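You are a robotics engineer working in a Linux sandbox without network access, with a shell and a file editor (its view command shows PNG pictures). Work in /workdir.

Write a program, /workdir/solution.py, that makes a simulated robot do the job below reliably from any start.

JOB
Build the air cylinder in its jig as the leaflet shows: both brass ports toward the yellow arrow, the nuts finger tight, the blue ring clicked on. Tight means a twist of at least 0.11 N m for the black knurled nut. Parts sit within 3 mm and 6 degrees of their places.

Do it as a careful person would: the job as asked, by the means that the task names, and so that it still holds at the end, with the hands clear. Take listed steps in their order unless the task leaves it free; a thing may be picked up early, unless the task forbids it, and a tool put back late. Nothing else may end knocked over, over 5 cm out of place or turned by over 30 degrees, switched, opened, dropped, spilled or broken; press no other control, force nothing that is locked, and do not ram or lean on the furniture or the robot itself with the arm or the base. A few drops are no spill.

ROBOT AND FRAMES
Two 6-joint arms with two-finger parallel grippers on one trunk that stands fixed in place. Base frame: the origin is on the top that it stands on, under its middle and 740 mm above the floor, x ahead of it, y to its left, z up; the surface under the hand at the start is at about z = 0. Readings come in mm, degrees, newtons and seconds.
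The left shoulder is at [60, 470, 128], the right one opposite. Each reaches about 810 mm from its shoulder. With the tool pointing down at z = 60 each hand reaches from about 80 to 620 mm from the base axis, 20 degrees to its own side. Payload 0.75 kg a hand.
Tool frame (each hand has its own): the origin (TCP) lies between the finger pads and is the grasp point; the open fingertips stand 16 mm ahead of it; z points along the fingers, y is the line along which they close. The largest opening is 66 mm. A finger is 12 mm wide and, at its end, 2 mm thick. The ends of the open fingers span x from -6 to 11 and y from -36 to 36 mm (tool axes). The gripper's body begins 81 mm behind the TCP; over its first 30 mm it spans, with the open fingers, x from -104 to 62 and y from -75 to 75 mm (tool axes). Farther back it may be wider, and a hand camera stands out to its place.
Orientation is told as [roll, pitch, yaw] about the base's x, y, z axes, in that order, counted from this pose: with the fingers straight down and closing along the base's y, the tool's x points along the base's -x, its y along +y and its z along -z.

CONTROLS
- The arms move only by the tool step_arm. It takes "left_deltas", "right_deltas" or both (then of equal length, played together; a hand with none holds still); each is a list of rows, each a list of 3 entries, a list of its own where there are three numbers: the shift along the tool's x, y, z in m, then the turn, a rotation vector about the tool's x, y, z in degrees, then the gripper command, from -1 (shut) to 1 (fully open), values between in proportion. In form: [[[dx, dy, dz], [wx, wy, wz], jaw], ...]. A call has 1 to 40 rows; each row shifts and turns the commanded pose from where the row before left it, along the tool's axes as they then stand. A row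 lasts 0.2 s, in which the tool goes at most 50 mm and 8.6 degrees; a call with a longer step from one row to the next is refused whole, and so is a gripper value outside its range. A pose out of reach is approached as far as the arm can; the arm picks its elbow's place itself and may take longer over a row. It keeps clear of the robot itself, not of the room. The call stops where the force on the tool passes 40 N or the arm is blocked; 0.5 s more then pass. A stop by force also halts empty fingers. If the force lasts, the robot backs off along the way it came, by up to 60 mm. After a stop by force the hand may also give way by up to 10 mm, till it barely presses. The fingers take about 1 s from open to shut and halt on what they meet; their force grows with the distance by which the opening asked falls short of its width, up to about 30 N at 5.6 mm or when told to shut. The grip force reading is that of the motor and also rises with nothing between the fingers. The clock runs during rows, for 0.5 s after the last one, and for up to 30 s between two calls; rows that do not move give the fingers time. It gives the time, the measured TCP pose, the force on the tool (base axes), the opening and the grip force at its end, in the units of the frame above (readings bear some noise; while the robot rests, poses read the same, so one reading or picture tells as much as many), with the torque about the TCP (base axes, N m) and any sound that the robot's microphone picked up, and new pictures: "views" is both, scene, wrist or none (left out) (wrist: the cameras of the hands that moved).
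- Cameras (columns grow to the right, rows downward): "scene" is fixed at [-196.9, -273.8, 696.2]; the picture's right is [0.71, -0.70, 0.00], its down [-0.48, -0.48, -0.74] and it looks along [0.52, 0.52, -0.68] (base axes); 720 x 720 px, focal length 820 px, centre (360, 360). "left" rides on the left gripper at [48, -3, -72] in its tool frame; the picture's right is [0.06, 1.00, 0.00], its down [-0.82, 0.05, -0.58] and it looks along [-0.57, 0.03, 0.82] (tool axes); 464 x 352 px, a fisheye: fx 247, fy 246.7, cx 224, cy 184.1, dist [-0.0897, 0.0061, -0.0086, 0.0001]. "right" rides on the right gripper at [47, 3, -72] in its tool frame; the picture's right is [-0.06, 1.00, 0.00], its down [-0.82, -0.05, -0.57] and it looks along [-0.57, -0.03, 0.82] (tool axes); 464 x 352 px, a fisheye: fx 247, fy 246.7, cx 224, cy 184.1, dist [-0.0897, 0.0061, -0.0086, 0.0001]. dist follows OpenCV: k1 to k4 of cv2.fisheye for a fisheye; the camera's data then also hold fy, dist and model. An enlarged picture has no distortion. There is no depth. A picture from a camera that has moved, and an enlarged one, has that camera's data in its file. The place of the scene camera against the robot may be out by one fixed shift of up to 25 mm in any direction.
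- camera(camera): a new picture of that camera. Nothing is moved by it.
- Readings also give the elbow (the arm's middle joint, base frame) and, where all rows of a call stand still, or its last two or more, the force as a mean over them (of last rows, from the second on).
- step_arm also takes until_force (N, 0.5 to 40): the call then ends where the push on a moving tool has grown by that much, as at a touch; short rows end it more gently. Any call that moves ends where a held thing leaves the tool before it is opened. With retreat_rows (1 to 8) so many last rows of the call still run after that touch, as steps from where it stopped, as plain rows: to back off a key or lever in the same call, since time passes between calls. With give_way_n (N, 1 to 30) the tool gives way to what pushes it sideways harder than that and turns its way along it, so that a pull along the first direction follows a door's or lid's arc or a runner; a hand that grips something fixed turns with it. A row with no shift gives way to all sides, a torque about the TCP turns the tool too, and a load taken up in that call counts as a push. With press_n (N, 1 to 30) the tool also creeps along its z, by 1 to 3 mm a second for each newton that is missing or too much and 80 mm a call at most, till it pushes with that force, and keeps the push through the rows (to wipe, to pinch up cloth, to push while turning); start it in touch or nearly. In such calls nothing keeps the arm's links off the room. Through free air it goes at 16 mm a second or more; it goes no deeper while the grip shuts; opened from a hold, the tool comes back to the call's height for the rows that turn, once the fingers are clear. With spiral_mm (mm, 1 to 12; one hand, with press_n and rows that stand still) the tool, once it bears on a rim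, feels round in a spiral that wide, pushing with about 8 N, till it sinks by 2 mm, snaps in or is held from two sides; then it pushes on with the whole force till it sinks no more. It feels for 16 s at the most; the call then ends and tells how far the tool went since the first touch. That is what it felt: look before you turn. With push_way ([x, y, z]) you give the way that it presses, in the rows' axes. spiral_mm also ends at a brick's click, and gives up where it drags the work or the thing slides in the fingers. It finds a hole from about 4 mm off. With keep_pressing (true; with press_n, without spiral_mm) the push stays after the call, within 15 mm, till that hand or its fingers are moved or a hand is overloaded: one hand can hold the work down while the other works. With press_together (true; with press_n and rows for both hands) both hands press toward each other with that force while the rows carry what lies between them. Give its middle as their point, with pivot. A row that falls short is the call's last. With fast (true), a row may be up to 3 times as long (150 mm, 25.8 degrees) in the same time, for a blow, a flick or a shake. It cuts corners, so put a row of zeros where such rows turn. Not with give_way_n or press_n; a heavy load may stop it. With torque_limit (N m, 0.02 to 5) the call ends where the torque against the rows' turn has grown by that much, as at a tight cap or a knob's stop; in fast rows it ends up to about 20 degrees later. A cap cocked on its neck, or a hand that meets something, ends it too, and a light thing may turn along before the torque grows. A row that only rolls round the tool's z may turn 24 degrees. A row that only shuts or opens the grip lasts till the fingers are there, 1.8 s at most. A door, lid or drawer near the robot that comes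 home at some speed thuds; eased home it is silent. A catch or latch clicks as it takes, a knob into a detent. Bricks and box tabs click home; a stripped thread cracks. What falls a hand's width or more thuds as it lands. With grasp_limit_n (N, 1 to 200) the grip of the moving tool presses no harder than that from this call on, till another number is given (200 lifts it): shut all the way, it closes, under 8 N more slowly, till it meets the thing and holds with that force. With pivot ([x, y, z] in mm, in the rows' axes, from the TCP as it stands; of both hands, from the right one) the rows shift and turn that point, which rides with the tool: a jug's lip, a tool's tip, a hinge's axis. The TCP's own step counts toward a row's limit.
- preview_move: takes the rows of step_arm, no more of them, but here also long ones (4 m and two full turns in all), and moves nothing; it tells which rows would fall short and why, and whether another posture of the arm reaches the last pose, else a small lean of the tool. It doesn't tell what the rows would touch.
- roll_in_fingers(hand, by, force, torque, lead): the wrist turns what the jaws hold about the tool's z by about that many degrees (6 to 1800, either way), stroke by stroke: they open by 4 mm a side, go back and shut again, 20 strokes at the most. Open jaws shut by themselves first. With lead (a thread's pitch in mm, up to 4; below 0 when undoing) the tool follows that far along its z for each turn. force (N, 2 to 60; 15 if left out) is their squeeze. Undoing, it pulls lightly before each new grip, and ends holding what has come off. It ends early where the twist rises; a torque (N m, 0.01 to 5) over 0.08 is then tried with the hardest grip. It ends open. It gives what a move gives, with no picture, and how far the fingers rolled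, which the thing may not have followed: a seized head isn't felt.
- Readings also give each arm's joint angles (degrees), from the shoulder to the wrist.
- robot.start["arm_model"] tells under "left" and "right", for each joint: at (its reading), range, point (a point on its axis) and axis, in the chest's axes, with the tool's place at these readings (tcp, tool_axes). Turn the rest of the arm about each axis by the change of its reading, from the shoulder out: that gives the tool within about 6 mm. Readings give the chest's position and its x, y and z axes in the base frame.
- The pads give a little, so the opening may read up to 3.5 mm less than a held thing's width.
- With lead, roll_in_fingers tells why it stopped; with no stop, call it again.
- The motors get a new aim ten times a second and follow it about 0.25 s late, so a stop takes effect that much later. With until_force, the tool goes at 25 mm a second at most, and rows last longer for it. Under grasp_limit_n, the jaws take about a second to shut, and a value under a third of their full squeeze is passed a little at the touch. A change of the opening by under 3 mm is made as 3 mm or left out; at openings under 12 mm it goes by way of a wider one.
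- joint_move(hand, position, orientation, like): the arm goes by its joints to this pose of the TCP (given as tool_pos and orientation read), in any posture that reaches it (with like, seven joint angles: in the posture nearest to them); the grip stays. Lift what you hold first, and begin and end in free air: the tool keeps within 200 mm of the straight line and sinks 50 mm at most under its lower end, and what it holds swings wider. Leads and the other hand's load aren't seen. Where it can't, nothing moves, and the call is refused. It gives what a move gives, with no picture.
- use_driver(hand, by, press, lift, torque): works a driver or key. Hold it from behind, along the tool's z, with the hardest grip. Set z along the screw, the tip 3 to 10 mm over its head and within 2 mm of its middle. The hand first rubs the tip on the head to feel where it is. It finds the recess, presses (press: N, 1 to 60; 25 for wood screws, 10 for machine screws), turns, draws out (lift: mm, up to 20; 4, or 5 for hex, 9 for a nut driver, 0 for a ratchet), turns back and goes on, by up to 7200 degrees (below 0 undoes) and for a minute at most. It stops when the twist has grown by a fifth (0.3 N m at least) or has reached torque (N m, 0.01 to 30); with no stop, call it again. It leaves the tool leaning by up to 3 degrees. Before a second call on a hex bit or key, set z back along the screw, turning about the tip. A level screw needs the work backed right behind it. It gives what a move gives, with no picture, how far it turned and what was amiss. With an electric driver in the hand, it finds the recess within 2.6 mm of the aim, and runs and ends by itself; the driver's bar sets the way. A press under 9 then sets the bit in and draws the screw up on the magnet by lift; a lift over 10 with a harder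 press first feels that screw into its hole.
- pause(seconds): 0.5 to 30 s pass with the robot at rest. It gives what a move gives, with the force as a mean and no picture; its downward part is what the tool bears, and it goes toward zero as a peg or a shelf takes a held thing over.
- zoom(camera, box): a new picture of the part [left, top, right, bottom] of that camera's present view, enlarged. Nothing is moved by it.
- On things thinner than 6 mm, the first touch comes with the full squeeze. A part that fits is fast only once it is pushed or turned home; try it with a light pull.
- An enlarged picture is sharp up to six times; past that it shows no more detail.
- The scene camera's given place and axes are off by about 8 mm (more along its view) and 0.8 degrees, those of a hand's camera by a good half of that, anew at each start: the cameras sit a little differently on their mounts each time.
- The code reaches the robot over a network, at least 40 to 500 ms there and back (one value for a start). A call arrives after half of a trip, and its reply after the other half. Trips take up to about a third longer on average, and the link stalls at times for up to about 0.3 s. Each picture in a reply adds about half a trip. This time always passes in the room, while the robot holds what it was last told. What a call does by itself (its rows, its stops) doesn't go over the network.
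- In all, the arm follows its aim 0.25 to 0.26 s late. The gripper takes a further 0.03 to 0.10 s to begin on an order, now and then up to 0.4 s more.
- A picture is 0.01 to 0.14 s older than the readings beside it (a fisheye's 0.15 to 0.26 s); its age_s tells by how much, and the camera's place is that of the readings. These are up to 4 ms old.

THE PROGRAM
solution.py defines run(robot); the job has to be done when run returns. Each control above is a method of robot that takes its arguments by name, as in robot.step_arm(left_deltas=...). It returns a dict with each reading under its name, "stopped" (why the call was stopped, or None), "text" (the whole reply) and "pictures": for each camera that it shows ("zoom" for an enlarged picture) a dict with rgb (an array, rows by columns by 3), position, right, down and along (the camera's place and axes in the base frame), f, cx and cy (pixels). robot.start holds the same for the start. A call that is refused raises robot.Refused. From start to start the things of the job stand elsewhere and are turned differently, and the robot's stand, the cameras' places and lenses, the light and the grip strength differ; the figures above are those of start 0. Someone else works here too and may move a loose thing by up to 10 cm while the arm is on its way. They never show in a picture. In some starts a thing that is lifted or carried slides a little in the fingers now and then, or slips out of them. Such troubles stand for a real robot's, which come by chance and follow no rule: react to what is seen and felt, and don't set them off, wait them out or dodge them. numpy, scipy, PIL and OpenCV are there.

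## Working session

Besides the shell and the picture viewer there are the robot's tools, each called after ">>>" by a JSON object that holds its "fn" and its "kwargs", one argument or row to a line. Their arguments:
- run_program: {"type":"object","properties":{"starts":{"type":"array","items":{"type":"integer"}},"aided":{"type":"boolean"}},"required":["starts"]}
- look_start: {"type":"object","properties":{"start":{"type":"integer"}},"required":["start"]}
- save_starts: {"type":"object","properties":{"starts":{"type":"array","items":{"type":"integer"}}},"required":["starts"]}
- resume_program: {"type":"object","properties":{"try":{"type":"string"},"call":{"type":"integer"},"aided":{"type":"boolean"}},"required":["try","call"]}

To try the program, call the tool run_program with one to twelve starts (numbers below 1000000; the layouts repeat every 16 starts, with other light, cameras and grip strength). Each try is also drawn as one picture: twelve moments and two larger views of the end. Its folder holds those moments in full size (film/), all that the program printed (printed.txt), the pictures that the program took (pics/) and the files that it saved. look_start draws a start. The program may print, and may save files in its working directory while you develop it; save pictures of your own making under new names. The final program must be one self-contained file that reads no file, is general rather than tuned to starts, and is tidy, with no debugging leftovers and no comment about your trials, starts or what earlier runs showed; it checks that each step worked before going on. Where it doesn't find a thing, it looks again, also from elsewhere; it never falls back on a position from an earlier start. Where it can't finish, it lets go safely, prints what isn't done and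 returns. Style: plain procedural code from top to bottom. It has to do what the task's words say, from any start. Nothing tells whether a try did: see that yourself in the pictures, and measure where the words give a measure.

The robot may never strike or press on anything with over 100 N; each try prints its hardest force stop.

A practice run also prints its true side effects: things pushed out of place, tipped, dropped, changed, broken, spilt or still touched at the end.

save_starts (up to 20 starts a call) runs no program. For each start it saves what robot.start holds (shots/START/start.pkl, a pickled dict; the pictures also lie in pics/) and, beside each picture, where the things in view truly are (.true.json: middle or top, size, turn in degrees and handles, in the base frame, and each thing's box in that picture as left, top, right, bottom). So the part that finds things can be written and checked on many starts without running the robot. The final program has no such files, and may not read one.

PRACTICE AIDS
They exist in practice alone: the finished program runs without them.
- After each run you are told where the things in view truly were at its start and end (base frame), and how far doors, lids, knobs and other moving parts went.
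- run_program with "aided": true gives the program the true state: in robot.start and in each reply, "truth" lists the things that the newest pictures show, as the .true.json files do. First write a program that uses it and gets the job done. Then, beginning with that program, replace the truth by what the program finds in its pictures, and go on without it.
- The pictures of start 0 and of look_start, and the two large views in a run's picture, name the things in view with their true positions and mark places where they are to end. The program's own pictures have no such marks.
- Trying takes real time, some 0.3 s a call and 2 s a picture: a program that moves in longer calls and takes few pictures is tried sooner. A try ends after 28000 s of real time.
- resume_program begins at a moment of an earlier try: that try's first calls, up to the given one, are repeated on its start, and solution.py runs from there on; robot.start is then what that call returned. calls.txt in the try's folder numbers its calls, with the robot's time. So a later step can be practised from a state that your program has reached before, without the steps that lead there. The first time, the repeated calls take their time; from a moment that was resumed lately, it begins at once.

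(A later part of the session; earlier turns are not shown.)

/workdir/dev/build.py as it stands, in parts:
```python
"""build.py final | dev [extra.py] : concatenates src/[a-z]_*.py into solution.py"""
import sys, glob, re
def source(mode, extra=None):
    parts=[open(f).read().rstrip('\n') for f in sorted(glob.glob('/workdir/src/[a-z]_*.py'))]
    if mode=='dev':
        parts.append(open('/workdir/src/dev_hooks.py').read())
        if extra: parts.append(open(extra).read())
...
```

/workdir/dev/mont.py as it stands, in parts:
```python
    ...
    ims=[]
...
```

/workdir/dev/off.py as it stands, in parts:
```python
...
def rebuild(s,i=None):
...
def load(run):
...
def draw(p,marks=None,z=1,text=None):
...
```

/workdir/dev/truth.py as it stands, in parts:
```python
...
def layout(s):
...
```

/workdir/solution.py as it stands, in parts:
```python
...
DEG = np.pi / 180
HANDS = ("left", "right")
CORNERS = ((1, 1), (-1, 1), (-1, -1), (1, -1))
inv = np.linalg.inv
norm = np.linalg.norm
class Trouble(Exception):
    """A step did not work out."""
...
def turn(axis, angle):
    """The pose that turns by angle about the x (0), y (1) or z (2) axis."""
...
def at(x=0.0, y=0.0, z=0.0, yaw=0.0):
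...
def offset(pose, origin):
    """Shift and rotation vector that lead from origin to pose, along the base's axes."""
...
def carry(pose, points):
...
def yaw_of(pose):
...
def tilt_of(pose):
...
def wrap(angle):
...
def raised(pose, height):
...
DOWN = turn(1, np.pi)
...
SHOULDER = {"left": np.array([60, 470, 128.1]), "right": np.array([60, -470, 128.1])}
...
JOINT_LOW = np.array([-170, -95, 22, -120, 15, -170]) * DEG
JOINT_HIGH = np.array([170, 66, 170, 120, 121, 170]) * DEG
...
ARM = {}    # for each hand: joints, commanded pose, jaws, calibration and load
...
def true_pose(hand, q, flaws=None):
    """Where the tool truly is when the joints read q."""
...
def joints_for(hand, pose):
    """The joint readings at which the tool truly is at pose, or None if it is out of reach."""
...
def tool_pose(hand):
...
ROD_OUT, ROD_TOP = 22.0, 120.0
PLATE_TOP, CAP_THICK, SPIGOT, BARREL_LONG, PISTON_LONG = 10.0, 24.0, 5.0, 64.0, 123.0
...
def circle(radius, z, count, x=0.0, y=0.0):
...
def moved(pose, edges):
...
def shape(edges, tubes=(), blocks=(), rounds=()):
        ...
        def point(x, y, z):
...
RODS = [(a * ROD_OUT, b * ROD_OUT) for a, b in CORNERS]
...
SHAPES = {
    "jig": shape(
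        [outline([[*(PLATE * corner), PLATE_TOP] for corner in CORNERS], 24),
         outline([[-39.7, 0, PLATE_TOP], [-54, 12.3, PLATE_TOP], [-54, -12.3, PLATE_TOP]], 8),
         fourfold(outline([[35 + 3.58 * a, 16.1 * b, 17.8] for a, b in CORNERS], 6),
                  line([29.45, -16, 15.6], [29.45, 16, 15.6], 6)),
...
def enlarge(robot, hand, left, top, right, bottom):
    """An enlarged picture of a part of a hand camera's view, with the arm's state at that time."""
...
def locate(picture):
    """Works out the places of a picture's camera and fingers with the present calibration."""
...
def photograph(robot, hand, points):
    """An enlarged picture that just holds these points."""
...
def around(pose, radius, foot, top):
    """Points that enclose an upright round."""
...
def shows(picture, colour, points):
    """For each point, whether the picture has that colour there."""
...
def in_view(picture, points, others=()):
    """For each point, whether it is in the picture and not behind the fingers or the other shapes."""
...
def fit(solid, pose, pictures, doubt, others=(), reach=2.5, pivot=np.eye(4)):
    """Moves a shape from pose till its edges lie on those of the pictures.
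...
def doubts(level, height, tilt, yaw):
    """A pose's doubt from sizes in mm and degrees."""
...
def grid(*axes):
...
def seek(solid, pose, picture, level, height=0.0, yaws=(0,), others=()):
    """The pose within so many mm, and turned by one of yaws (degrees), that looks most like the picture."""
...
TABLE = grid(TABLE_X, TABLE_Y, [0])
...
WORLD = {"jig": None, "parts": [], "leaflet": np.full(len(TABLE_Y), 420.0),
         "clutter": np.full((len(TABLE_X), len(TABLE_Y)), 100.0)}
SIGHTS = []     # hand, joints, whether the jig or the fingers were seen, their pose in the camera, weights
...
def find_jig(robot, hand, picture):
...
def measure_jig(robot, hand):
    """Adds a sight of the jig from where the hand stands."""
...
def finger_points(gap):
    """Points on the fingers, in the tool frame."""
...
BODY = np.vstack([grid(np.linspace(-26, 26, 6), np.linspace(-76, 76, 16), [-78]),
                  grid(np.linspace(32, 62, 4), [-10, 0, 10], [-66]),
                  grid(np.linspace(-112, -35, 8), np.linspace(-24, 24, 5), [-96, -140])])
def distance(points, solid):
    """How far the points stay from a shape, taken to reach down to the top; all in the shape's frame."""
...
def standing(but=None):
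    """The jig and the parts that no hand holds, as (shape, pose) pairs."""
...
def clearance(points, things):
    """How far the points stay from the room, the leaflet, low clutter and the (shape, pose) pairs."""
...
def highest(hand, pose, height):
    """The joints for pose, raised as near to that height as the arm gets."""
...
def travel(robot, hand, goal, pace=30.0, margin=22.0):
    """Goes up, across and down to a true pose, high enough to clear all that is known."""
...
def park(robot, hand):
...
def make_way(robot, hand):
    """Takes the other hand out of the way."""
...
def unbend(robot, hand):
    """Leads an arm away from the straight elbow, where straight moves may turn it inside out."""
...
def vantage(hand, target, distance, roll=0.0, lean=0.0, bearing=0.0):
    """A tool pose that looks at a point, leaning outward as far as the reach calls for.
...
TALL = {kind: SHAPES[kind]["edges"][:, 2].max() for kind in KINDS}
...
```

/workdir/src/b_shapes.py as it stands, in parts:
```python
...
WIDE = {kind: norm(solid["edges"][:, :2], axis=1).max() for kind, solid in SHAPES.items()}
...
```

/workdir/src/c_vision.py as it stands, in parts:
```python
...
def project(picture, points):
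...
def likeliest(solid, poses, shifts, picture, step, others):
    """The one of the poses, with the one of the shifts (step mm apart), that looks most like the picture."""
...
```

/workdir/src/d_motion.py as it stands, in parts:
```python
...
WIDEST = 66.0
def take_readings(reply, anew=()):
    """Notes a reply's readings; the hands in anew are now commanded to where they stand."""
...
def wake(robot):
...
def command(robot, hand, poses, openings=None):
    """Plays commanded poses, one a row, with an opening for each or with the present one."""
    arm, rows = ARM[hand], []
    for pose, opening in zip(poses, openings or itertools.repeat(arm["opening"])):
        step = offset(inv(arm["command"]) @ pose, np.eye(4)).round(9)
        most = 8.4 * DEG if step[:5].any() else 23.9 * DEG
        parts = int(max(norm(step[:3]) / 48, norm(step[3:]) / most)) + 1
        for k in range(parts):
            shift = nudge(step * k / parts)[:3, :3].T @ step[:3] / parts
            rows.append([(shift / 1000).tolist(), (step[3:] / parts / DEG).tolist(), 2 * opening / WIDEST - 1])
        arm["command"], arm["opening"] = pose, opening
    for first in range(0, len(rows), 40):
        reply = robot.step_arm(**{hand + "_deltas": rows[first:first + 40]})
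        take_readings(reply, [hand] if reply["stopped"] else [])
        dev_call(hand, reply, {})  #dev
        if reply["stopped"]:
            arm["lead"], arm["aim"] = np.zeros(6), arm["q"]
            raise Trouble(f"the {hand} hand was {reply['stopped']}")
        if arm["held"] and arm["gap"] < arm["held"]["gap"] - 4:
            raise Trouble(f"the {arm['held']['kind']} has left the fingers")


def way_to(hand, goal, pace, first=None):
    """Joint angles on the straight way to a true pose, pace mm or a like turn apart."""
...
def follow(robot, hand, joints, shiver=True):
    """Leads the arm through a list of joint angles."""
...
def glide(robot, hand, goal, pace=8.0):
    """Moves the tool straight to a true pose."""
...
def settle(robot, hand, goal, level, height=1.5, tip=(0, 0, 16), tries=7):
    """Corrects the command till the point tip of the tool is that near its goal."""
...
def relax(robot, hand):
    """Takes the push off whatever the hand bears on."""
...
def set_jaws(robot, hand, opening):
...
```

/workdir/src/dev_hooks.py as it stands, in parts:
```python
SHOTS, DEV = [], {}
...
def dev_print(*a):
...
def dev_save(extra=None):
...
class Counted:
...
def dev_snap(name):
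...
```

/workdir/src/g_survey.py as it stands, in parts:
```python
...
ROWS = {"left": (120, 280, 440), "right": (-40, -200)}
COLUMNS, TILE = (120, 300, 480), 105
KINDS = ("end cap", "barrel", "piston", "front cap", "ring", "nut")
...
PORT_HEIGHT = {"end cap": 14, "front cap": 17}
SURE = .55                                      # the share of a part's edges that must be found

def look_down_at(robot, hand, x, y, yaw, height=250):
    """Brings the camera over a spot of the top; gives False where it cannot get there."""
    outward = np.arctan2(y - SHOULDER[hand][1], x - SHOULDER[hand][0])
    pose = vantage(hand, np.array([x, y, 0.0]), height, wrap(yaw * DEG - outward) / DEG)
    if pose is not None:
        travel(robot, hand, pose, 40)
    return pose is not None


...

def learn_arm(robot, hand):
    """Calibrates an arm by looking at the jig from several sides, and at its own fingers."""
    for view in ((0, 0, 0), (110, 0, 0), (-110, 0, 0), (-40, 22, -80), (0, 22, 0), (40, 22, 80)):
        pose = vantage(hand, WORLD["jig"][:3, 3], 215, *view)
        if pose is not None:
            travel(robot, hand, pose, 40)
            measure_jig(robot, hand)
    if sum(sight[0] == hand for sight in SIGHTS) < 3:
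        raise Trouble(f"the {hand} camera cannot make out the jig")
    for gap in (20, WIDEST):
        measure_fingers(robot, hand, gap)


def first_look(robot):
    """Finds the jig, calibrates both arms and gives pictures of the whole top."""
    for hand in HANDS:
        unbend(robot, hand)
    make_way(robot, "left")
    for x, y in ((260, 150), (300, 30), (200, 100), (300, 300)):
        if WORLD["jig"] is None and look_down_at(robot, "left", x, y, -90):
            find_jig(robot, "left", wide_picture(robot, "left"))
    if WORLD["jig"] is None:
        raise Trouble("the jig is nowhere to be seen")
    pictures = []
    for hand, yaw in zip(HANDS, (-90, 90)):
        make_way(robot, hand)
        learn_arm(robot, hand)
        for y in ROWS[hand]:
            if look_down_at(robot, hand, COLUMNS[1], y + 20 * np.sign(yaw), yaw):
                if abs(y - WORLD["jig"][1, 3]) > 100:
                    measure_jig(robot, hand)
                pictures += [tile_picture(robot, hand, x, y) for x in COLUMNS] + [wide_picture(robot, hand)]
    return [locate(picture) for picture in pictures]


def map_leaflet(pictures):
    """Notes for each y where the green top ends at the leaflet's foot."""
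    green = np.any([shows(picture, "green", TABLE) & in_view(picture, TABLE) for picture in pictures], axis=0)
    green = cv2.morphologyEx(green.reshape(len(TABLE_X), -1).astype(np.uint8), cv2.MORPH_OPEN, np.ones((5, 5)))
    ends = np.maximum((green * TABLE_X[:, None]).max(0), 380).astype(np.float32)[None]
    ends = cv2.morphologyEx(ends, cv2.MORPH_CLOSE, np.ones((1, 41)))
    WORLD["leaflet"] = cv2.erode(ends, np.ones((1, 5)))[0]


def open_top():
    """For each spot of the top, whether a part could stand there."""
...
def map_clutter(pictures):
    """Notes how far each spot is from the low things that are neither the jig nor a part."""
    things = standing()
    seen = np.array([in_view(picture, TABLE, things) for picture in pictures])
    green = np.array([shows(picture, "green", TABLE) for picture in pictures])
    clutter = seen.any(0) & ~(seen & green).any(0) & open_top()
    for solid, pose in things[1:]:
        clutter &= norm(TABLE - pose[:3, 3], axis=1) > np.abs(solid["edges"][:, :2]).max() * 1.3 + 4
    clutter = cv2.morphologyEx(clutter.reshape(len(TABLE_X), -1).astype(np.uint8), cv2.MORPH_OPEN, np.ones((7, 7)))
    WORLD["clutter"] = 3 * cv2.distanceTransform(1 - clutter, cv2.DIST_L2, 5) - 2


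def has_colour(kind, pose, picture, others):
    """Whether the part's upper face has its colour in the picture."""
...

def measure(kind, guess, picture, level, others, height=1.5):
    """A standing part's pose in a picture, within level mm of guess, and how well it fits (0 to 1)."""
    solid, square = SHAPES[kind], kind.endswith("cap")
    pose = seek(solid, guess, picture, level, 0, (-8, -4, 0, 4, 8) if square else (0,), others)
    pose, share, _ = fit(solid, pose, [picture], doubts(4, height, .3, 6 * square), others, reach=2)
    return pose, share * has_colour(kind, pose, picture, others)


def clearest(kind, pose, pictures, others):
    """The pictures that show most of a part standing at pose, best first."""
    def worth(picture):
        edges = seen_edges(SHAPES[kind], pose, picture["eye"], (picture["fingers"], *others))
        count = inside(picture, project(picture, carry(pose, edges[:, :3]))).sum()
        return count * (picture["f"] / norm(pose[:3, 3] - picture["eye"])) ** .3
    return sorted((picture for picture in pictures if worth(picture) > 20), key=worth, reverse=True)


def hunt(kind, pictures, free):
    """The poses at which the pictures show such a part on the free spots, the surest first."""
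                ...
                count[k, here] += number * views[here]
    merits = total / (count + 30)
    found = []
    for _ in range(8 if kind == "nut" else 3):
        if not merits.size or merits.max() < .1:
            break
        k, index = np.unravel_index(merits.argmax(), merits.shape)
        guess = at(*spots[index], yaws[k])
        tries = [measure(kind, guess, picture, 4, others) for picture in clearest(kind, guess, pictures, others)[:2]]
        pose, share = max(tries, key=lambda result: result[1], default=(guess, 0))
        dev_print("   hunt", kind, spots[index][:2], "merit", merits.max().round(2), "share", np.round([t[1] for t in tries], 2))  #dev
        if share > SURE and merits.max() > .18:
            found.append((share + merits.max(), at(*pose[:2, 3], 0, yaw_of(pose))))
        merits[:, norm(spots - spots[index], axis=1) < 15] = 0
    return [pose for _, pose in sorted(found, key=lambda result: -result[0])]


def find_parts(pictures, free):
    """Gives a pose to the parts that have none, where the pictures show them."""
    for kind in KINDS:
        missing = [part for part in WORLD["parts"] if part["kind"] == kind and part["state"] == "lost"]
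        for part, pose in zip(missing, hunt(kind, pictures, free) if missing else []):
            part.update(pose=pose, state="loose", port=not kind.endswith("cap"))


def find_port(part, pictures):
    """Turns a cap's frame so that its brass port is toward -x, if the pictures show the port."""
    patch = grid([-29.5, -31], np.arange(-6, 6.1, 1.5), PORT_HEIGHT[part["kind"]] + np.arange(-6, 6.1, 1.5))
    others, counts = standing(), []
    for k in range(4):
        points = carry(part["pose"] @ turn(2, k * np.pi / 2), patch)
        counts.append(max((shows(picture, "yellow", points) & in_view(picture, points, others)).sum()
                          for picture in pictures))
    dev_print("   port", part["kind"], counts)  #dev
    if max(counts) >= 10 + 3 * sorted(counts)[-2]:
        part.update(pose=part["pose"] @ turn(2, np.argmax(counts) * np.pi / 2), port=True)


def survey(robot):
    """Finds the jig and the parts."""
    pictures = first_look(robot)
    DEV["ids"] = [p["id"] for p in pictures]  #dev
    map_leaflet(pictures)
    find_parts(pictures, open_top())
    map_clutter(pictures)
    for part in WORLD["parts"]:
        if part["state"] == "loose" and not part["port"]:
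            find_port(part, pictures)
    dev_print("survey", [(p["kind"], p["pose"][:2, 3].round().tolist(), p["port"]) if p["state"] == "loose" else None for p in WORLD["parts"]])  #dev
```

```bash
cd /workdir && python3 - <<'EOF'
import re
p='src/g_survey.py'; s=open(p).read()
a=s.index('def look_down_at'); b=s.index('def learn_arm')
s=s[:a]+'''def look_down_at(robot, hand, x, y):
    """Brings the camera over a spot of the top; gives False where it cannot get there."""
    side = -1 if hand == "left" else 1
    outward = np.arctan2(y - SHOULDER[hand][1], x - SHOULDER[hand][0])
    pose = vantage(hand, np.array([x, y + 20 * side, 0.0]), 250, wrap(side * np.pi / 2 - outward) / DEG)
    if pose is not None:
        make_way(robot, hand)
        travel(robot, hand, pose)
    return pose is not None


def wide_picture(robot, hand):
    return enlarge(robot, hand, 110, 0, 340, 230)


def strip_pictures(robot, hand, xs, y):
    """Pictures of the top round these spots, and a wide one."""
    tiles = [grid([x - TILE, x + TILE], [y - TILE, y + TILE], [0]) for x in xs]
    return [photograph(robot, hand, tile) for tile in tiles] + [wide_picture(robot, hand)]


'''+s[b:]
s=s.replace('''            travel(robot, hand, pose, 40)
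            measure_jig''','''            travel(robot, hand, pose)
            measure_jig''')
a=s.index('def first_look'); b=s.index('def map_leaflet')
s=s[:a]+'''def first_look(robot):
    """Finds the jig, calibrates both arms and gives pictures of the whole top."""
    for hand in HANDS:
        unbend(robot, hand)
    for x, y in ((260, 170), (300, 50), (200, 120), (300, 320)):
        if WORLD["jig"] is None and look_down_at(robot, "left", x, y):
            find_jig(robot, "left", wide_picture(robot, "left"))
    if WORLD["jig"] is None:
        raise Trouble("the jig is nowhere to be seen")
    pictures = []
    for hand in HANDS:
        make_way(robot, hand)
        learn_arm(robot, hand)
        for y in ROWS[hand]:
            if look_down_at(robot, hand, COLUMNS[1], y):
                if abs(y - WORLD["jig"][1, 3]) > 100:
                    measure_jig(robot, hand)
                pictures += strip_pictures(robot, hand, COLUMNS, y)
    return [locate(picture) for picture in pictures]


def second_look(robot):
    """Pictures of the whole top from between the places of the first look."""
    pictures = []
    for hand in reversed(HANDS):
        for y in np.add(ROWS[hand], -80):
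            if look_down_at(robot, hand, COLUMNS[1] - 40, y):
                pictures += strip_pictures(robot, hand, COLUMNS, y)
    return pictures


'''+s[b:]
a=s.index('def measure('); b=s.index('def clearest')
s=s[:a]+'''def measure(kind, guess, picture, level, height, others):
    """A standing part's pose in a picture, within so many mm of guess, and how well it fits (0 to 1)."""
    solid, square = SHAPES[kind], kind.endswith("cap")
    pose = seek(solid, guess, picture, level, height, (-8, -4, 0, 4, 8) if square else (0,), others)
    pose, share, _ = fit(solid, pose, [picture], doubts(4, 1.5 + height / 2, .3, 6 * square), others, reach=2)
    return pose, share * has_colour(kind, pose, picture, others)


'''+s[b:]
s=s.replace('''        tries = [measure(kind, guess, picture, 4, others) for picture in clearest(kind, guess, pictures, others)[:2]]''',
'''        views = clearest(kind, guess, pictures, others)[:2]
        tries = [measure(kind, guess, picture, 4, 0, others) for picture in views]''')
s=s.replace("clutter &= norm(TABLE - pose[:3, 3], axis=1) > np.abs(solid[\"edges\"][:, :2]).max() * 1.3 + 4","clutter &= norm(TABLE - pose[:3, 3], axis=1) > np.abs(solid[\"edges\"][:, :2]).max() * 1.3 + 4")
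a=s.index('def find_parts')
s=s[:a]+'''def find_port(part, pictures):
    """Turns a cap's frame so that its brass port is toward -x, if the pictures show the port."""
    patch = grid([-29.5, -31], np.arange(-6, 6.1, 1.5), PORT_HEIGHT[part["kind"]] + np.arange(-6, 6.1, 1.5))
    others, counts = standing(), []
    for k in range(4):
        points = carry(part["pose"] @ turn(2, k * np.pi / 2), patch)
        counts.append(max((shows(picture, "yellow", points) & in_view(picture, points, others)).sum()
                          for picture in pictures))
    dev_print("   port", part["kind"], np.array(counts))  #dev
    if max(counts) >= 10 + 3 * sorted(counts)[-2]:
        part.update(pose=part["pose"] @ turn(2, np.argmax(counts) * np.pi / 2), port=True)


def lost_parts():
    return [part for part in WORLD["parts"] if part["state"] == "lost"]


def find_parts(pictures, free):
    """Gives a pose to the lost parts that the pictures show on the free spots."""
    found = []
    for kind in KINDS:
        missing = [part for part in lost_parts() if part["kind"] == kind]
        for part, pose in zip(missing, hunt(kind, pictures, free) if missing and pictures else []):
            part.update(pose=pose, state="loose", port=not kind.endswith("cap"))
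            found.append(part)
    for part in found:
        if not part["port"]:
            find_port(part, pictures)
    dev_print("found", [(p["kind"], *p["pose"][:2, 3].astype(int).tolist(), p["port"]) for p in found], "lost", [p["kind"] for p in lost_parts()])  #dev


def survey(robot):
    """Finds the jig, the parts and what else stands on the top."""
    pictures = first_look(robot)
    DEV["ids"] = [p["id"] for p in pictures]  #dev
    WORLD["work"] = raised(WORLD["jig"], PLATE_TOP)
    map_leaflet(pictures)
    find_parts(pictures, open_top())
    if lost_parts():
        more = second_look(robot)
        find_parts(more, open_top())
        pictures += more
    map_clutter(pictures)


def nearer_hand(pose):
    return "left" if pose[1, 3] > 0 else "right"


def search(robot, part):
    """Looks for a lost part, first round its last place and then all over the top."""
    DEV["tag"] = "search " + part["kind"]  #dev
    if part["pose"] is not None:
        hand, (x, y), pictures = nearer_hand(part["pose"]), part["pose"][:2, 3], []
        for row in (y - 65, y + 65):
            if look_down_at(robot, hand, np.clip(x, 170, 380), row):
                pictures += strip_pictures(robot, hand, (x - 65, x + 65), row)
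        find_parts(pictures, open_top() & (norm(TABLE[:, :2] - [x, y], axis=1) < 170))
    if part["state"] == "lost":
        find_parts(second_look(robot), open_top())
    if part["state"] == "lost":
        raise Trouble(f"the {part['kind']} is nowhere to be seen")


def part_picture(robot, hand, kind, pose, margin=8):
    return photograph(robot, hand, around(pose, WIDE[kind] + margin, 0, min(TALL[kind], 90)))


def seek_port(robot, part):
    """Looks at a cap from one side after another till its port shows."""
    hand = nearer_hand(part["pose"])
    for corner in CORNERS:
        x, y, _ = carry(part["pose"], [*np.multiply(corner, 80), 0])
        if not part["port"] and look_down_at(robot, hand, np.clip(x, 130, 420), y):
            find_port(part, [part_picture(robot, hand, part["kind"], part["pose"])])
    if not part["port"]:
        part["state"] = "lost"
        raise Trouble(f"the port of the {part['kind']} does not show")
'''
open(p,'w').write(s)

p='src/d_motion.py'; s=open(p).read()
s=s.replace('arm["held"]["gap"] - 4','arm["held"]["gap"] - 6.5')
open(p,'w').write(s)
EOF
cat > src/h_plan.py <<'EOF'
# ---------------------------------------------------------------- choosing hands and grasps

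# For each part: where the fingers take it (how far aside of its axis, and how high), its width
# there, the opening to come with, and the directions (degrees) from which it can be taken.
GRASPS = {"end cap": (ROD_OUT, 62, 50, 66, (0, 90, 180, 270)), "barrel": (0, 54, 46, 62, (0,)),
          "piston": (0, 92, 16, 36, (0,)), "front cap": (0, 16, 58, 66, (0, 180)),
          "nut": (0, 9, 16, 28, (0,)), "ring": (0, 7.5, 26, 38, (0,))}
PAD = at(2.5, 0, 9)     # where the fingers hold, in the tool frame
LEANS = (0, 10, -10, 20, -20, 30, -30)


def holds(kind, leans):
    """The poses of the tool in a part's frame at which it can hold the part, each with its cost."""
    aside, height, _, _, bearings = GRASPS[kind]
    for lean, bearing, side in itertools.product(leans, bearings, (1, -1) if aside else (1,)):
        hold = turn(2, bearing * DEG) @ at(-side * aside, 0, height) @ turn(1, lean * DEG) @ DOWN @ inv(PAD)
        hold = raised(hold, max(0, 1.5 - carry(hold, [[-1, 0, 16], [10, 0, 16]])[:, 2].min()))
        if distance(carry(hold, BODY), SHAPES[kind]) > 8:
            yield hold, .2 * abs(lean) + .5 * (bearing != 0) + 2 * (side < 0)


def turns(kind, pose):
    """The poses that are all the same for a part at pose."""
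    return [pose] if kind.endswith("cap") else [pose @ turn(2, k * 15 * DEG) for k in range(24)]


def comfort(hand, tool, lift, swing, points, things):
    """How good a pose is for working at, for rising by lift and rolling by swing; None if it will not do."""
    joints = [joints_for(hand, pose) for pose in (tool, raised(tool, lift))]
    if any(q is None for q in joints):
        return None
    spare = min(np.r_[q - JOINT_LOW, JOINT_HIGH - q, JOINT_HIGH[5] - abs(q[5]) - swing].min() for q in joints) / DEG
    bend = min(q[2] for q in joints) / DEG
    if spare < 4 or bend < 33:
        return None
    room = clearance(carry(tool, points), things)
    return None if room < 1 else 6 * np.log(min(room, 12)) + min(bend, 55) / 8 - abs(joints[0][5]) / 2


def best_of(hand, hold, poses, rise, swing, points, things):
    """The comfort and the pose of the best of a part's poses; rise is the height its foot must reach."""
    scores = [(comfort(hand, pose @ hold, rise - pose[2, 3], swing, points, things), pose) for pose in poses]
    return max((score for score in scores if score[0] is not None), key=lambda score: score[0], default=None)


def hover_lift(kind, hold):
    """How far a hand must rise from its hold for the fingertips to be well over the part."""
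    return TALL[kind] + 14 - carry(hold, [4, 0, 16])[2]


def plan(part, start, goals, rise, leans=LEANS, swing=0.0):
    """The best way to take a part from start to one of the goal poses, or None.

    Gives the hand, the tool's pose in the part's frame and the part's poses at both ends.
    """
    kind, things, ways = part["kind"], standing(part), []
    width, opening = GRASPS[kind][2:4]
    taking, leaving = (np.vstack([finger_points(gap), BODY]) for gap in (opening, min(width + 8, WIDEST)))
    for (hold, cost), hand in itertools.product(holds(kind, leans), HANDS):
        if ways and cost > 4 + min(way[1] for way in ways):
            continue
        first = best_of(hand, hold, turns(kind, start), start[2, 3] + hover_lift(kind, hold), 0, taking, things)
        last = first and best_of(hand, hold, goals, rise, swing, leaving, things)
        if last:
            ways.append((first[0] + last[0] - cost, cost, hand, hold, first[1], last[1]))
    return max(ways, key=lambda way: way[0])[2:] if ways else None


def free_spots(part, near):
    """Roomy spots of the top for setting a part down, the handiest first."""
    spots = grid(np.arange(110, 420, 30), np.arange(-150, 400, 30), [5])
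    things, rim = standing(part), circle(WIDE[part["kind"]], 0, 8)[:, :3]
    room = np.array([clearance(spot + rim, things) for spot in spots])
    cost = norm(spots[:, :2] - near[:2, 3], axis=1) / 12 - room.clip(max=55)
    return [at(*spots[k, :2]) for k in np.argsort(cost) if room[k] > 12]


def plan_relay(part, *task):
    """A way to a spot of the top from which the part can be taken on as plan would for this task."""
    kind = part["kind"]
    for spot in free_spots(part, WORLD["jig"])[:40]:
        for yaw in (0, 90, 45, 135, 180, 270) if kind.endswith("cap") else (0,):
            pose = spot @ turn(2, yaw * DEG)
            way = plan(part, pose, *task) and plan(part, part["pose"], turns(kind, pose), 25)
            if way:
                return way
    raise Trouble(f"no hand can get at the {kind}")
EOF
cat > src/i_handle.py <<'EOF'
# ---------------------------------------------------------------- taking and leaving parts

def sight_part(robot, hand, part, level, height):
    """Measures a loose part again; one that is not there any more counts as lost."""
    picture = part_picture(robot, hand, part["kind"], part["pose"], level)
    pose, share = measure(part["kind"], part["pose"], picture, level, height, standing(part))
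    dev_print("   sight", part["kind"], picture["id"], round(share, 2), offset(pose, part["pose"])[:3].round(1), (offset(pose, part["pose"])[3:] / DEG).round(1))  #dev
    if share < SURE - .1:
        part["state"] = "lost"
        raise Trouble(f"the {part['kind']} is not where it was")
    part["pose"] = at(*pose[:3, 3], yaw_of(pose))


def pick_up(robot, hand, part, hold):
    kind, arm = part["kind"], ARM[hand]
    width, opening = GRASPS[kind][2:4]
    DEV["tag"] = "pick " + kind  #dev
    make_way(robot, hand)
    set_jaws(robot, hand, opening)
    lift = hover_lift(kind, hold)
    travel(robot, hand, raised(part["pose"] @ hold, lift + 5))
    sight_part(robot, hand, part, 10, 4)
    settle(robot, hand, raised(part["pose"] @ hold, lift), 1.5, 3)
    glide(robot, hand, raised(part["pose"] @ hold, 3))
    sight_part(robot, hand, part, 4, 2)
    settle(robot, hand, part["pose"] @ hold, .9, 1)
    in_hand = inv(tool_pose(hand)) @ part["pose"]
    in_hand[1, 3] = 0
    set_jaws(robot, hand, 0)
    dev_print("picked", kind, "gap", arm["gap"], "in hand", offset(in_hand, inv(hold))[:3].round(1), "grip", DEV["reply"][hand + "_grasp_force"])  #dev
    if not width - 5 < arm["gap"] < width + 2:
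        raise Trouble(f"the fingers did not close on the {kind}")
    part.update({"state": "held", "in hand": in_hand, "gap": arm["gap"]})
    arm["held"] = part
    glide(robot, hand, raised(tool_pose(hand), 25))


def sight_in_hand(picture, part, others):
    """Measures how a held part sits in the fingers, where it may have slid or swung."""
    solid, tool = SHAPES[part["kind"]], picture["tool"]
    swung = [tool @ PAD @ turn(1, angle * DEG) @ inv(PAD) @ part["in hand"] for angle in range(-12, 13, 3)]
    shifts = grid(np.arange(-6, 6.1), [0], np.arange(-4, 15.1)) @ tool[:3, :3].T
    doubt = np.array([2.5, .3, 2.5, .7 * DEG, 5 * DEG, 1.5 * DEG * part["kind"].endswith("cap")])
    results = [fit(solid, guess, [picture], doubt, others, 2.5, inv(guess) @ tool @ PAD)
               for guess in (tool @ part["in hand"], likeliest(solid, swung, shifts, picture, 1, others))]
    pose, share, _ = results[int(results[1][1] > results[0][1] + .08)]
    change = offset(inv(tool) @ pose, part["in hand"])  #dev
    dev_print("   in hand", part["kind"], picture["id"], round(results[0][1], 2), round(results[1][1], 2), change[:3].round(2), (change[3:] / DEG).round(1), "gap", picture["gap"])  #dev
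    if share < .35:
        raise Trouble(f"the {part['kind']} cannot be made out in the fingers")
    part["in hand"] = inv(tool) @ pose


def rise(robot, hand):
    """Lifts the open fingers clear of what stands round them."""
    tool = tool_pose(hand)
    tips = carry(tool, [4, 0, 16])
    tops = [pose[2, 3] + solid["edges"][:, 2].max() for solid, pose in standing() if norm(pose[:2, 3] - tips[:2]) < 60]
    clear = highest(hand, tool, tool[2, 3] + max(tops, default=20) + 12 - tips[2])
    if clear is not None:
        glide(robot, hand, true_pose(hand, clear))


def let_go(robot, hand):
    relax(robot, hand)
    ARM[hand]["held"] = None
    set_jaws(robot, hand, min(ARM[hand]["gap"] + 10, WIDEST))


def set_down(robot, hand, part, spot):
    DEV["tag"] = "set down " + part["kind"]  #dev
    travel(robot, hand, raised(spot @ inv(part["in hand"]), 25), 25)
    sight_in_hand(part_picture(robot, hand, part["kind"], tool_pose(hand) @ part["in hand"]), part, standing())
    glide(robot, hand, raised(spot @ inv(part["in hand"]), -5), 4)
    pose = tool_pose(hand) @ part["in hand"]
    part.update(state="loose", pose=at(*pose[:2, 3], 0, yaw_of(pose)))
    let_go(robot, hand)
    rise(robot, hand)


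def recover(robot):
    """After a mishap, sets down what is still held and takes the hands clear."""
    take_readings(robot.pause(seconds=1.5))
    for hand in HANDS:
        arm, part = ARM[hand], ARM[hand]["held"]
        if part and arm["gap"] < part["gap"] - 6.5:
            part.update(state="lost", pose=tool_pose(hand) @ part["in hand"])
            arm["held"] = None
        elif part:
            pose = tool_pose(hand) @ part["in hand"]
            spots = [at(*spot[:2, 3], 0, yaw_of(pose)) for spot in free_spots(part, pose)]
            spots = [spot for spot in spots if joints_for(hand, spot @ inv(part["in hand"])) is not None]
            relax(robot, hand)
            set_down(robot, hand, part, spots[0])
        elif arm["opening"] == 0 and arm["gap"] > 3:
            let_go(robot, hand)
        rise(robot, hand)
EOF
cat > src/j_build.py <<'EOF'
# ---------------------------------------------------------------- putting the parts on

# Heights over the end cap's foot: where each part's foot ends, where it first comes to rest, and
# the narrow places that it passes on its way there, from the top down.
CAP_TOP = CAP_THICK + BARREL_LONG + CAP_THICK
SEAT = {"end cap": 0, "barrel": CAP_THICK, "piston": CAP_THICK + SPIGOT, "front cap": CAP_THICK + BARREL_LONG - SPIGOT,
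        "nut": CAP_TOP, "ring": CAP_TOP + 3}
REST = dict(SEAT, nut=ROD_TOP - 2, ring=SEAT["ring"] + 1)
PISTON_TOP = SEAT["piston"] + PISTON_LONG
NARROWS = {"end cap": (8,), "barrel": (ROD_TOP, CAP_THICK + SPIGOT), "piston": (ROD_TOP, CAP_THICK + BARREL_LONG),
           "front cap": (PISTON_TOP, ROD_TOP - SPIGOT), "nut": (ROD_TOP,), "ring": (PISTON_TOP, PISTON_TOP - 20)}
STROKE = 71.4 * DEG     # as far as the fingers can roll beside the piston rod


def fitted(kind=None):
    return [part for part in WORLD["parts"] if part["state"] == "fitted" and kind in (None, part["kind"])]


def work_shape(but=None):
    """What has been built so far as one shape in the end cap's frame; at first, the jig."""
    pieces = [(SHAPES[part["kind"]], raised(part["seat"], part["proud"])) for part in fitted() if part is not but]
    pieces = pieces or [(SHAPES["jig"], at(z=-PLATE_TOP))]

    def uprights(name):
        return [(*carry(pose, [*item[:2], 0])[:2], *item[2:-2], *(item[-2:] + pose[2, 3]))
                for solid, pose in pieces for item in solid[name]]

    return shape([moved(pose, solid["edges"]) for solid, pose in pieces], uprights("tubes"),
                 [planes @ inv(pose) for solid, pose in pieces for planes in solid["blocks"]], uprights("rounds"))


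def sight_work(picture, work, height, part, place):
    """The work's pose as this picture shows it past the part at place, measured best at the given height."""
    solid = work_shape(part)
    others = [(SHAPES[loose["kind"]], loose["pose"]) for loose in WORLD["parts"] if loose["state"] == "loose"]
    others.append((SHAPES[part["kind"]], place))
    results = [fit(solid, guess, [picture], doubts(2.5, 2, .3, 1), others, 2.5, at(z=height))
               for guess in (work, seek(solid, work, picture, 6, 4, others=others))]
    pose, share, _ = results[int(results[1][1] > results[0][1] + .05)]
    change = offset(pose @ at(z=height), work @ at(z=height))  #dev
    dev_print("   work", picture["id"], round(results[0][1], 2), round(results[1][1], 2), change[:3].round(2), (change[3:] / DEG).round(1))  #dev
    if share < .35:
        raise Trouble("the work cannot be made out")
    return pose


def work_picture(robot, hand, kind, place, work, height):
    """A picture of a part at place and of the work up to a height."""
    reach, top = (70, 60) if kind == "end cap" else (42, TALL[kind])
    return photograph(robot, hand, np.vstack([around(place, WIDE[kind] + 4, 0, top),
                                              around(work, reach, max(height - 50, 0), height)]))


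def over(seat, height):
    return raised(seat, height - seat[2, 3])


def sight_held(robot, hand, part, work, height):
    """The work's pose as seen now, and how far the held part's foot is from a height over its seat."""
    picture = work_picture(robot, hand, part["kind"], tool_pose(hand) @ part["in hand"], work, height)
    sight_in_hand(picture, part, [(work_shape(), work)])
    held = picture["tool"] @ part["in hand"]
    work = sight_work(picture, work, height, part, held)
    miss = offset(held, work @ over(part["seat"], height))
    dev_print("  held", part["kind"], height, miss[:3].round(2), (miss[3:] / DEG).round(1), "Fz", ARM[hand]["push"])  #dev
    return work, miss


def line_up(robot, hand, part, work, miss, height, level):
    """Brings a held part's foot, now off by miss, to a height right over its seat; gives the work's pose."""
    for _ in range(3):
        if norm(miss[:2]) < level and abs(miss[2]) < 3 and norm(miss[3:]) < 1.5 * DEG:
            break
        goal = work @ over(part["seat"], height) @ inv(part["in hand"])
        if norm(miss[:3]) > 5 or norm(miss[3:]) > 2 * DEG:
            glide(robot, hand, goal, 4)
        settle(robot, hand, goal, .8 * level, 1.5, part["in hand"][:3, 3])
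        if norm(miss[:2]) < 3 and norm(miss[3:]) < 3 * DEG:
            break
        work, miss = sight_held(robot, hand, part, work, height)
    return work


def sink(robot, hand, part, work, height, push, allowed):
    """Lowers a held part's foot to within allowed mm of a height, stirring it where it catches.

    Gives the work's pose as last seen and how far the part is off.
    """
    for stir in (0, 1.5, 3):
        goal = work @ over(part["seat"], height - push - 1.5 * stir) @ inv(part["in hand"])
        joints = way_to(hand, goal, 3 if push else 6)
        if stir:
            round_about = [joints_for(hand, at(*point[:3]) @ goal) for point in circle(stir, 0, 8)]
            joints += [q for q in round_about * 2 if q is not None] + joints[-1:]
        follow(robot, hand, joints)
        work, miss = sight_held(robot, hand, part, work, height)
        if miss[2] < allowed:
            return work, miss
    raise Trouble(f"the {part['kind']} is caught on its way down")


def insert(robot, hand, part):
    """Carries a held part over the work and down till it rests; gives the work's pose."""
    kind, work = part["kind"], WORLD["work"]
    DEV["tag"] = "insert " + kind  #dev
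    first = NARROWS[kind][0]
    travel(robot, hand, work @ over(part["seat"], first + 16) @ inv(part["in hand"]), 25)
    work, miss = sight_held(robot, hand, part, work, first + 10)
    work = line_up(robot, hand, part, work, miss, first + 10, 2)
    for height in NARROWS[kind]:
        work, miss = sink(robot, hand, part, work, height + 4, 0, 6)
        work = line_up(robot, hand, part, work, miss, height + 4, .8 if height == NARROWS[kind][-1] else 1.6)
    work = sink(robot, hand, part, work, REST[kind], 3, 1.1 if kind == "nut" else 2)[0]
    if kind == "nut":
        for angle in (STROKE / 2, -STROKE / 2):
            glide(robot, hand, work @ over(part["seat"], REST[kind] - 1.5) @ turn(2, angle) @ inv(part["in hand"]))
    return work


def sight_fitted(robot, hand, part, work):
    """Measures how proud of its seat a part stands; gives the work's pose."""
    kind, solid = part["kind"], SHAPES[part["kind"]]
    place = raised(part["seat"], part["proud"])
    picture = work_picture(robot, hand, kind, work @ place, work, SEAT[kind])
    work = sight_work(picture, work, SEAT[kind], part, work @ place)
    others, centred = [(work_shape(part), work)], kind in ("nut", "ring")
    shifts = grid([0], [0], np.arange(-1, 8, .5))
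    pose = likeliest(solid, [work @ part["seat"]], shifts, picture, .5, others)
    doubt = doubts(.2, 3, .3, 0) if centred else doubts(1, 3, 1.5, 2 * kind.endswith("cap"))
    pose, share, _ = fit(solid, pose, [picture], doubt, others, 1.5)
    miss = offset(inv(work) @ pose, part["seat"])
    dev_print("  fitted", kind, picture["id"], round(share, 2), miss[:3].round(2), (miss[3:] / DEG).round(1), dev_truth(kind, pose))  #dev
    if share < .35 or norm(miss[:2]) > 3 or miss[2] > REST[kind] - SEAT[kind] + 2.8 or norm(miss[3:]) > 5 * DEG:
        part.update(state="loose" if share > SURE else "lost", pose=at(*pose[:3, 3], yaw_of(pose)))
        raise Trouble(f"the {kind} is not in its place")
    part["proud"] = miss[2] * centred
    return work


def seats(kind):
    """The poses on the work that a part may take; the fingers must pass the rods and nuts there."""
    if kind == "nut":
        free = [rod for rod in RODS if all(norm(nut["seat"][:2, 3] - rod) > 5 for nut in fitted("nut"))]
        return [at(x, y, SEAT[kind], np.arctan2(y, x) + yaw) for x, y in free for yaw in (0, np.pi)]
    return turns(kind, at(z=SEAT[kind]))[::6 if kind == "ring" else 1]


def put_on(robot, part):
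    """Fetches a part, by way of a handier spot if need be, and leaves it on the work."""
    kind = part["kind"]
    task = ([WORLD["work"] @ seat for seat in seats(kind)], PLATE_TOP + NARROWS[kind][0] + 20,
            (0,) if kind == "nut" else LEANS, .6 * STROKE * (kind == "nut"))
    way = plan(part, part["pose"], *task)
    if way is None:
        hand, hold, part["pose"], spot = plan_relay(part, *task)
        dev_print("relay", kind, hand, "lean", round(180 - tilt_of(hold) / DEG), spot[:2, 3])  #dev
        pick_up(robot, hand, part, hold)
        set_down(robot, hand, part, spot)
        way = plan(part, part["pose"], *task)
    if way is None:
        raise Trouble(f"no hand can bring the {kind} to its place")
    hand, hold, part["pose"], goal = way
    dev_print("plan", kind, hand, "lean", round(180 - tilt_of(hold) / DEG), "yaw", round(yaw_of(goal @ hold @ DOWN) / DEG))  #dev
    part.update(hand=hand, seat=inv(WORLD["work"]) @ goal, proud=REST[kind] - SEAT[kind])
    pick_up(robot, hand, part, hold)
    work = insert(robot, hand, part)
    part.update(state="fitted", pose=WORLD["work"] @ raised(part["seat"], part["proud"]))
    let_go(robot, hand)
    if kind != "nut":
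        rise(robot, hand)
    DEV["tag"] = "check " + kind  #dev
    return sight_fitted(robot, hand, part, work)
EOF
cat > src/k_finish.py <<'EOF'
# ---------------------------------------------------------------- turning the nuts, clicking the ring

PITCH, TIGHT = 1.0, .11         # mm a turn, N m
AROUND_NUT, ON_NUT = 23, 13     # openings: clear of a nut, and holding it lightly
NUT_PAD = at(3.8, 0, 9)         # the middle of the pads, where a hard grip does not squeeze a nut out


def come_over(robot, part, opening):
    """Brings the open fingers over a fitted part; gives the work's pose."""
    hand = part["hand"]
    make_way(robot, hand)
    set_jaws(robot, hand, opening)
    tool = over(part["seat"], PISTON_TOP + 8) @ DOWN @ inv(at(4, 0, 16))
    travel(robot, hand, WORLD["work"] @ tool)
    work = sight_fitted(robot, hand, part, WORLD["work"])
    settle(robot, hand, work @ tool, 1.8, 3)
    return work


def straddle(robot, part, work, back, pad):
    """Sets the open fingers round a nut, turned back by an angle."""
    tool = work @ raised(part["seat"], part["proud"] + 11) @ turn(2, back) @ DOWN @ inv(pad)
    glide(robot, part["hand"], tool, 5)
    settle(robot, part["hand"], tool, 1, 1.5)


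def run_down(robot, part, work):
    """Spins a nut down its thread with a light grip."""
    hand = part["hand"]
    DEV["tag"] = "run down"  #dev
    for _ in range(7):
        before = part["proud"]
        if before < .5:
            break
        straddle(robot, part, work, STROKE / 2, PAD)
        count = min(10, int(before / PITCH * 2 * np.pi / STROKE) + 2)
        start = ARM[hand]["command"]
        end = start @ turn(2, STROKE)
        command(robot, hand, [start, end, end, start] * count, [ON_NUT, ON_NUT, AROUND_NUT, AROUND_NUT] * count)
        work = sight_fitted(robot, hand, part, work)
        if before < 1.2:
            break
    else:
        part["state"] = "loose"
        raise Trouble("a nut does not take its thread")
    part["pose"] = WORLD["work"] @ part["seat"]
    rise(robot, hand)


def hard_stroke(robot, hand, opening):
    """Rolls the fingers on in small steps; gives the mean twist that the wrist reads."""
    set_jaws(robot, hand, opening)
    if not opening and not 12 < ARM[hand]["gap"] < 18:
        raise Trouble("the fingers did not close on a nut")
    twists = []
    for _ in range(6):
        command(robot, hand, [ARM[hand]["command"] @ NUT_PAD @ turn(2, 8 * DEG) @ inv(NUT_PAD)])
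        twists.append(ARM[hand]["torque"])
    dev_print("   stroke", opening, twists, "gap", ARM[hand]["gap"], "grip", DEV["reply"][hand + "_grasp_force"])  #dev
    set_jaws(robot, hand, AROUND_NUT)
    return np.mean(twists[1:])


def tighten(robot, part):
    """Turns a nut with the hardest grip till three strokes have met the twist that is asked for."""
    hand, met = part["hand"], 0
    DEV["tag"] = "tighten"  #dev
    work = come_over(robot, part, AROUND_NUT + 3)
    straddle(robot, part, work, 24 * DEG, NUT_PAD)
    friction = hard_stroke(robot, hand, AROUND_NUT)
    for _ in range(16):
        work = sight_fitted(robot, hand, part, work)
        straddle(robot, part, work, 24 * DEG, NUT_PAD)
        met += hard_stroke(robot, hand, 0) - friction >= TIGHT
        if met == 3:
            part["done"] = True
            return rise(robot, hand)
    raise Trouble("a nut does not get tight")


def click_on(robot, part):
    """Presses the ring with the fingertips till it has snapped down onto its seat."""
    hand, arm = part["hand"], ARM[part["hand"]]
    DEV["tag"] = "click"  #dev
    work = come_over(robot, part, 32)
    for force in (25, 29, 33):
        tool = work @ raised(part["seat"], TALL["ring"] + 5) @ DOWN @ inv(at(4.6, 0, 16))
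        glide(robot, hand, tool, 5)
        work = sight_fitted(robot, hand, part, work)
        before, tool = part["proud"], work @ raised(part["seat"], TALL["ring"] + 4) @ DOWN @ inv(at(4.6, 0, 16))
        settle(robot, hand, tool, .8, 1.5)
        set_jaws(robot, hand, 19)
        for _ in range(25):
            if arm["push"] > force or tool_pose(hand)[2, 3] < tool[2, 3] - 11:
                break
            command(robot, hand, [raised(arm["command"], -4)] * 2)
            dev_print("   press", arm["push"], (tool_pose(hand) - tool)[:3, 3].round(1))  #dev
        relax(robot, hand)
        glide(robot, hand, tool, 4)
        set_jaws(robot, hand, 32)
        work = sight_fitted(robot, hand, part, work)
        if part["proud"] < max(.4, before - .55):
            part["done"] = True
            return rise(robot, hand)
    raise Trouble("the ring does not click on")
EOF
cat > src/l_run.py <<'EOF'
# ---------------------------------------------------------------- the job

def fit_part(robot, part):
    """Puts a part on the work, wherever it is now; a nut is also spun down."""
    if part["state"] == "lost":
        search(robot, part)
    if part["state"] == "loose":
        if not part["port"]:
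            seek_port(robot, part)
        work = put_on(robot, part)
    else:
        work = come_over(robot, part, GRASPS[part["kind"]][3])
    if part["kind"] == "nut":
        run_down(robot, part, work)
    part["done"] = part["kind"] not in ("nut", "ring")


def fasten(robot, part):
    """Tightens a nut or clicks the ring on."""
    if part["state"] != "fitted":
        fit_part(robot, part)
    if part["kind"] == "nut":
        tighten(robot, part)
    else:
        click_on(robot, part)


def persist(robot, step, part):
    """Does a step with a part, and begins it anew after each mishap."""
    for attempt in range(7):
        try:
            if attempt:
                recover(robot)
            step(robot, part)
            dev_snap(step.__name__ + str([p is part for p in WORLD["parts"]].index(True)))  #dev
            return
        except Trouble as trouble:
            print(f"{part['kind']}: {trouble}")
            dev_trouble(robot, trouble)  #dev
    raise Trouble(f"the {part['kind']} cannot be fitted")


def run(robot):
    robot = Counted(robot)  #dev
    wake(robot)
    stack = [{"kind": kind} for kind in ("end cap", "barrel", "piston", "front cap")]
    nuts, ring = [{"kind": "nut"} for _ in RODS], {"kind": "ring"}
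    WORLD["parts"] = stack + nuts + [ring]
    for part in WORLD["parts"]:
        part.update(state="lost", pose=None, done=False)
    try:
        survey(robot)
        dev_snap("survey")  #dev
        for part in stack + nuts:
            persist(robot, fit_part, part)
        for part in nuts + [ring]:
            persist(robot, fasten, part)
    except Trouble as trouble:
        print(f"Giving up: {trouble}.")
    try:
        recover(robot)
        for hand in HANDS:
            park(robot, hand)
    except Trouble as trouble:
        print(f"The hands are not parked: {trouble}.")
    undone = [part["kind"] for part in WORLD["parts"] if not part["done"]]
    print("Not done: " + ", ".join(undone) + "." if undone else "The cylinder is built.")
    dev_end(robot)  #dev
EOF
cat >> src/dev_hooks.py <<'EOF'
TRUE_NAME = {"end cap": "tie-rod end cap", "barrel": "cylinder barrel", "piston": "piston", "front cap": "front cap", "nut": "black knurled nut", "ring": "blue wiper ring"}
def dev_truth(kind, pose):
    ts = [t for t in DEV.get("truth", []) if t["name"] == TRUE_NAME[kind]]
    t = min(ts, key=lambda t: norm(np.array(t["centre"][:2]) - pose[:2, 3]), default=None)
    return t and (*map(int, t["centre"]), int(t.get("yaw", 0)), t.get("tilt"))
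def dev_all(robot):
    if "truth" not in robot.start: return
    r = robot.camera(camera="scene")
    dev_print("   TRUTH", [(t["name"].split()[-1], *map(int, t["centre"]), int(t.get("yaw") or 0), t.get("tilt")) for t in r["truth"] if t["name"] in TRUE_NAME.values()])
def dev_trouble(robot, trouble):
    dev_print("TROUBLE", DEV.get("tag"), "|", trouble, "| call", DEV.get("calls"))
    dev_all(robot)
def dev_end(robot):
    dev_print("END", [p["kind"] for p in WORLD["parts"] if not p["done"]], "cpu", round(time.process_time()))
    dev_all(robot)
    dev_save(dict(ids=DEV.get("ids"), sights=SIGHTS, start=robot.start))
EOF
cat > dev/x_guard.py <<'EOF'
plain_run = run
def run(robot):
    try:
        plain_run(robot)
    except Exception:
        import traceback
        dev_print("CRASH", traceback.format_exc()); print("CRASH"); dev_save(dict(ids=DEV.get("ids"), sights=SIGHTS, start=robot.start))
EOF
cat > dev/t_plan.py <<'EOF'
exec(open('/workdir/dev/off.py').read())
from truth import layout
r=pickle.load(open('shots/3/start.pkl','rb'))
class R: start=r
wake(R); DEV['quiet']=True
JIG={1:(253,-13),2:(253,85),3:(203,35),4:(203,35),10:(203,35),14:(203,35)}
for st in map(int,sys.argv[1:]) if sys.argv[1:] else range(16):
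    WORLD['leaflet'][:]=600
    WORLD['jig']=at(*JIG.get(st,(253,37))); WORLD['work']=raised(WORLD['jig'],PLATE_TOP); t=time.time()
    WORLD['parts']=[dict(kind=k,pose=at(*xy,0,st*1.3),state='loose') for k,xy in layout(st)]; out=[]
    for part in WORLD['parts']:
        kind=part['kind']
        task = ([WORLD["work"] @ seat for seat in seats(kind)], PLATE_TOP + NARROWS[kind][0] + 20, (0,) if kind == "nut" else LEANS, .6 * STROKE * (kind == "nut"))
        way=plan(part,part['pose'],*task); s=''
        if way is None:
            try: w=plan_relay(part,*task)
            except Trouble: out.append(kind+':NONE'); continue
            s=f"{w[0][0]}{round(180-tilt_of(w[1])/DEG)}>{w[3][:2,3].astype(int)}"; part['pose']=w[3]; way=plan(part,part['pose'],*task)
        room=clearance(carry(way[2]@way[1],np.vstack([finger_points(GRASPS[kind][3]),BODY])),standing(part))
        out.append(f"{kind[0]}:{s}{way[0][0]}{round(180-tilt_of(way[1])/DEG)}"+(f"(r{room:.0f})" if room<6 else "")); part.update(state='fitted',pose=way[3],seat=inv(WORLD['work'])@way[3],proud=0)
    print(st,f'{time.time()-t:.0f}s',*out,flush=True)
EOF
export OMP_NUM_THREADS=1; python3 dev/build.py dev dev/x_guard.py; python3 -m pyflakes solution.py 2>&1 | head; timeout 550 python3 dev/t_plan.py
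```

```text
1794 lines
python3.13: No module named pyflakes
0 5s e:l0 b:l0 p:l10 f:r20 n:l0 n:r0 n:l0 n:l0 r:l0
1 4s e:l0 b:l0 p:r10 f:r0 n:l0 n:l0 n:l0 n:l0>[380   0]r0 r:r0
2 3s e:l0 b:l0 p:l0 f:l0 n:l0 n:l0 n:l0 n:l0 r:l20
3 4s e:r10 b:l0 p:l0 f:l0 n:r0 n:l0(r5) n:l0 n:l0 r:l0
4 4s e:l0 b:l0 p:l0 f:r0 n:l0 n:l0 n:l0 n:l0 r:l0
5 4s e:l0 b:l10 p:l10 f:r20 n:l0 n:l0 n:l0 n:l0 r:r10
6 20s e:l0 b:r10 p:l0 f:l10 n:l0 nut:NONE n:l0 n:l0 r:l0
7 25s e:r0 b:l0 p:l0 f:r20 n:r0 n:l0 nut:NONE n:l0 r:l10
8 2s e:l0 b:l0 p:l0 f:r20 n:l0 n:l0 n:l0 n:l0 r:r10
9 5s e:l0 b:r10 p:l0 f:l10 n:l0 n:l0 n:l0 n:l0 r:l30>[260 -90]l10
10 3s e:l0 b:l0 p:l0 f:r0 n:l0 n:l0 n:l0 n:l0 r:l10
11 2s e:r0 b:r10 p:l0 f:l10 n:l0 n:r0 n:l0 n:l0 r:l0
12 5s e:l0 b:l10 p:l0 f:l0 n:l0 n:r0 n:l0 n:l0 r:r10
13 3s e:r0 b:r10 p:l0 f:r30>[410  30]l0 n:l0 n:r0 n:l0 n:l0 r:l0
14 3s e:l0 b:l0 p:l0 f:r0 n:l0 n:l0 n:l0 n:l0 r:l0
15 3s e:l0 b:r10 p:l0 f:r20 n:l0 n:l0 n:l0 n:l10>[380  30]l0 r:l0
```

```bash
cd /workdir && export OMP_NUM_THREADS=1 && cat > /tmp/t.py <<'EOF'
exec(open('/workdir/dev/off.py').read())
ims=[]
for run,xy in (('009_start6',(100,400)),('009_start7',(237,104))):
    L=load(run)
    ids=L['extra']['ids']
    ps=[rebuild(L['shots'][i]) for i in ids]
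    def score(p):
        px=project(p,np.array([[*xy,0.]]))[0]; return norm(px-232)/p['f']*1000-p['f']/5
    ps.sort(key=score)
    for p in ps[:2]:
        im=draw(p,[])
        for r,z,c in ((130,0,(0,0,255)),(130,25,(0,255,255)),(70,25,(255,0,0))):
            px=project(p,circle(r,z,120,60,470)[:,:3])
            for u,v in px: cv2.circle(im,(int(u),int(v)),1,c,-1)
        ims.append(im)
cv2.imwrite('/workdir/dev/out.png',np.vstack([np.hstack(ims[:2]),np.hstack(ims[2:])]))
EOF
python3 /tmp/t.py
```

```text
(no output)
```

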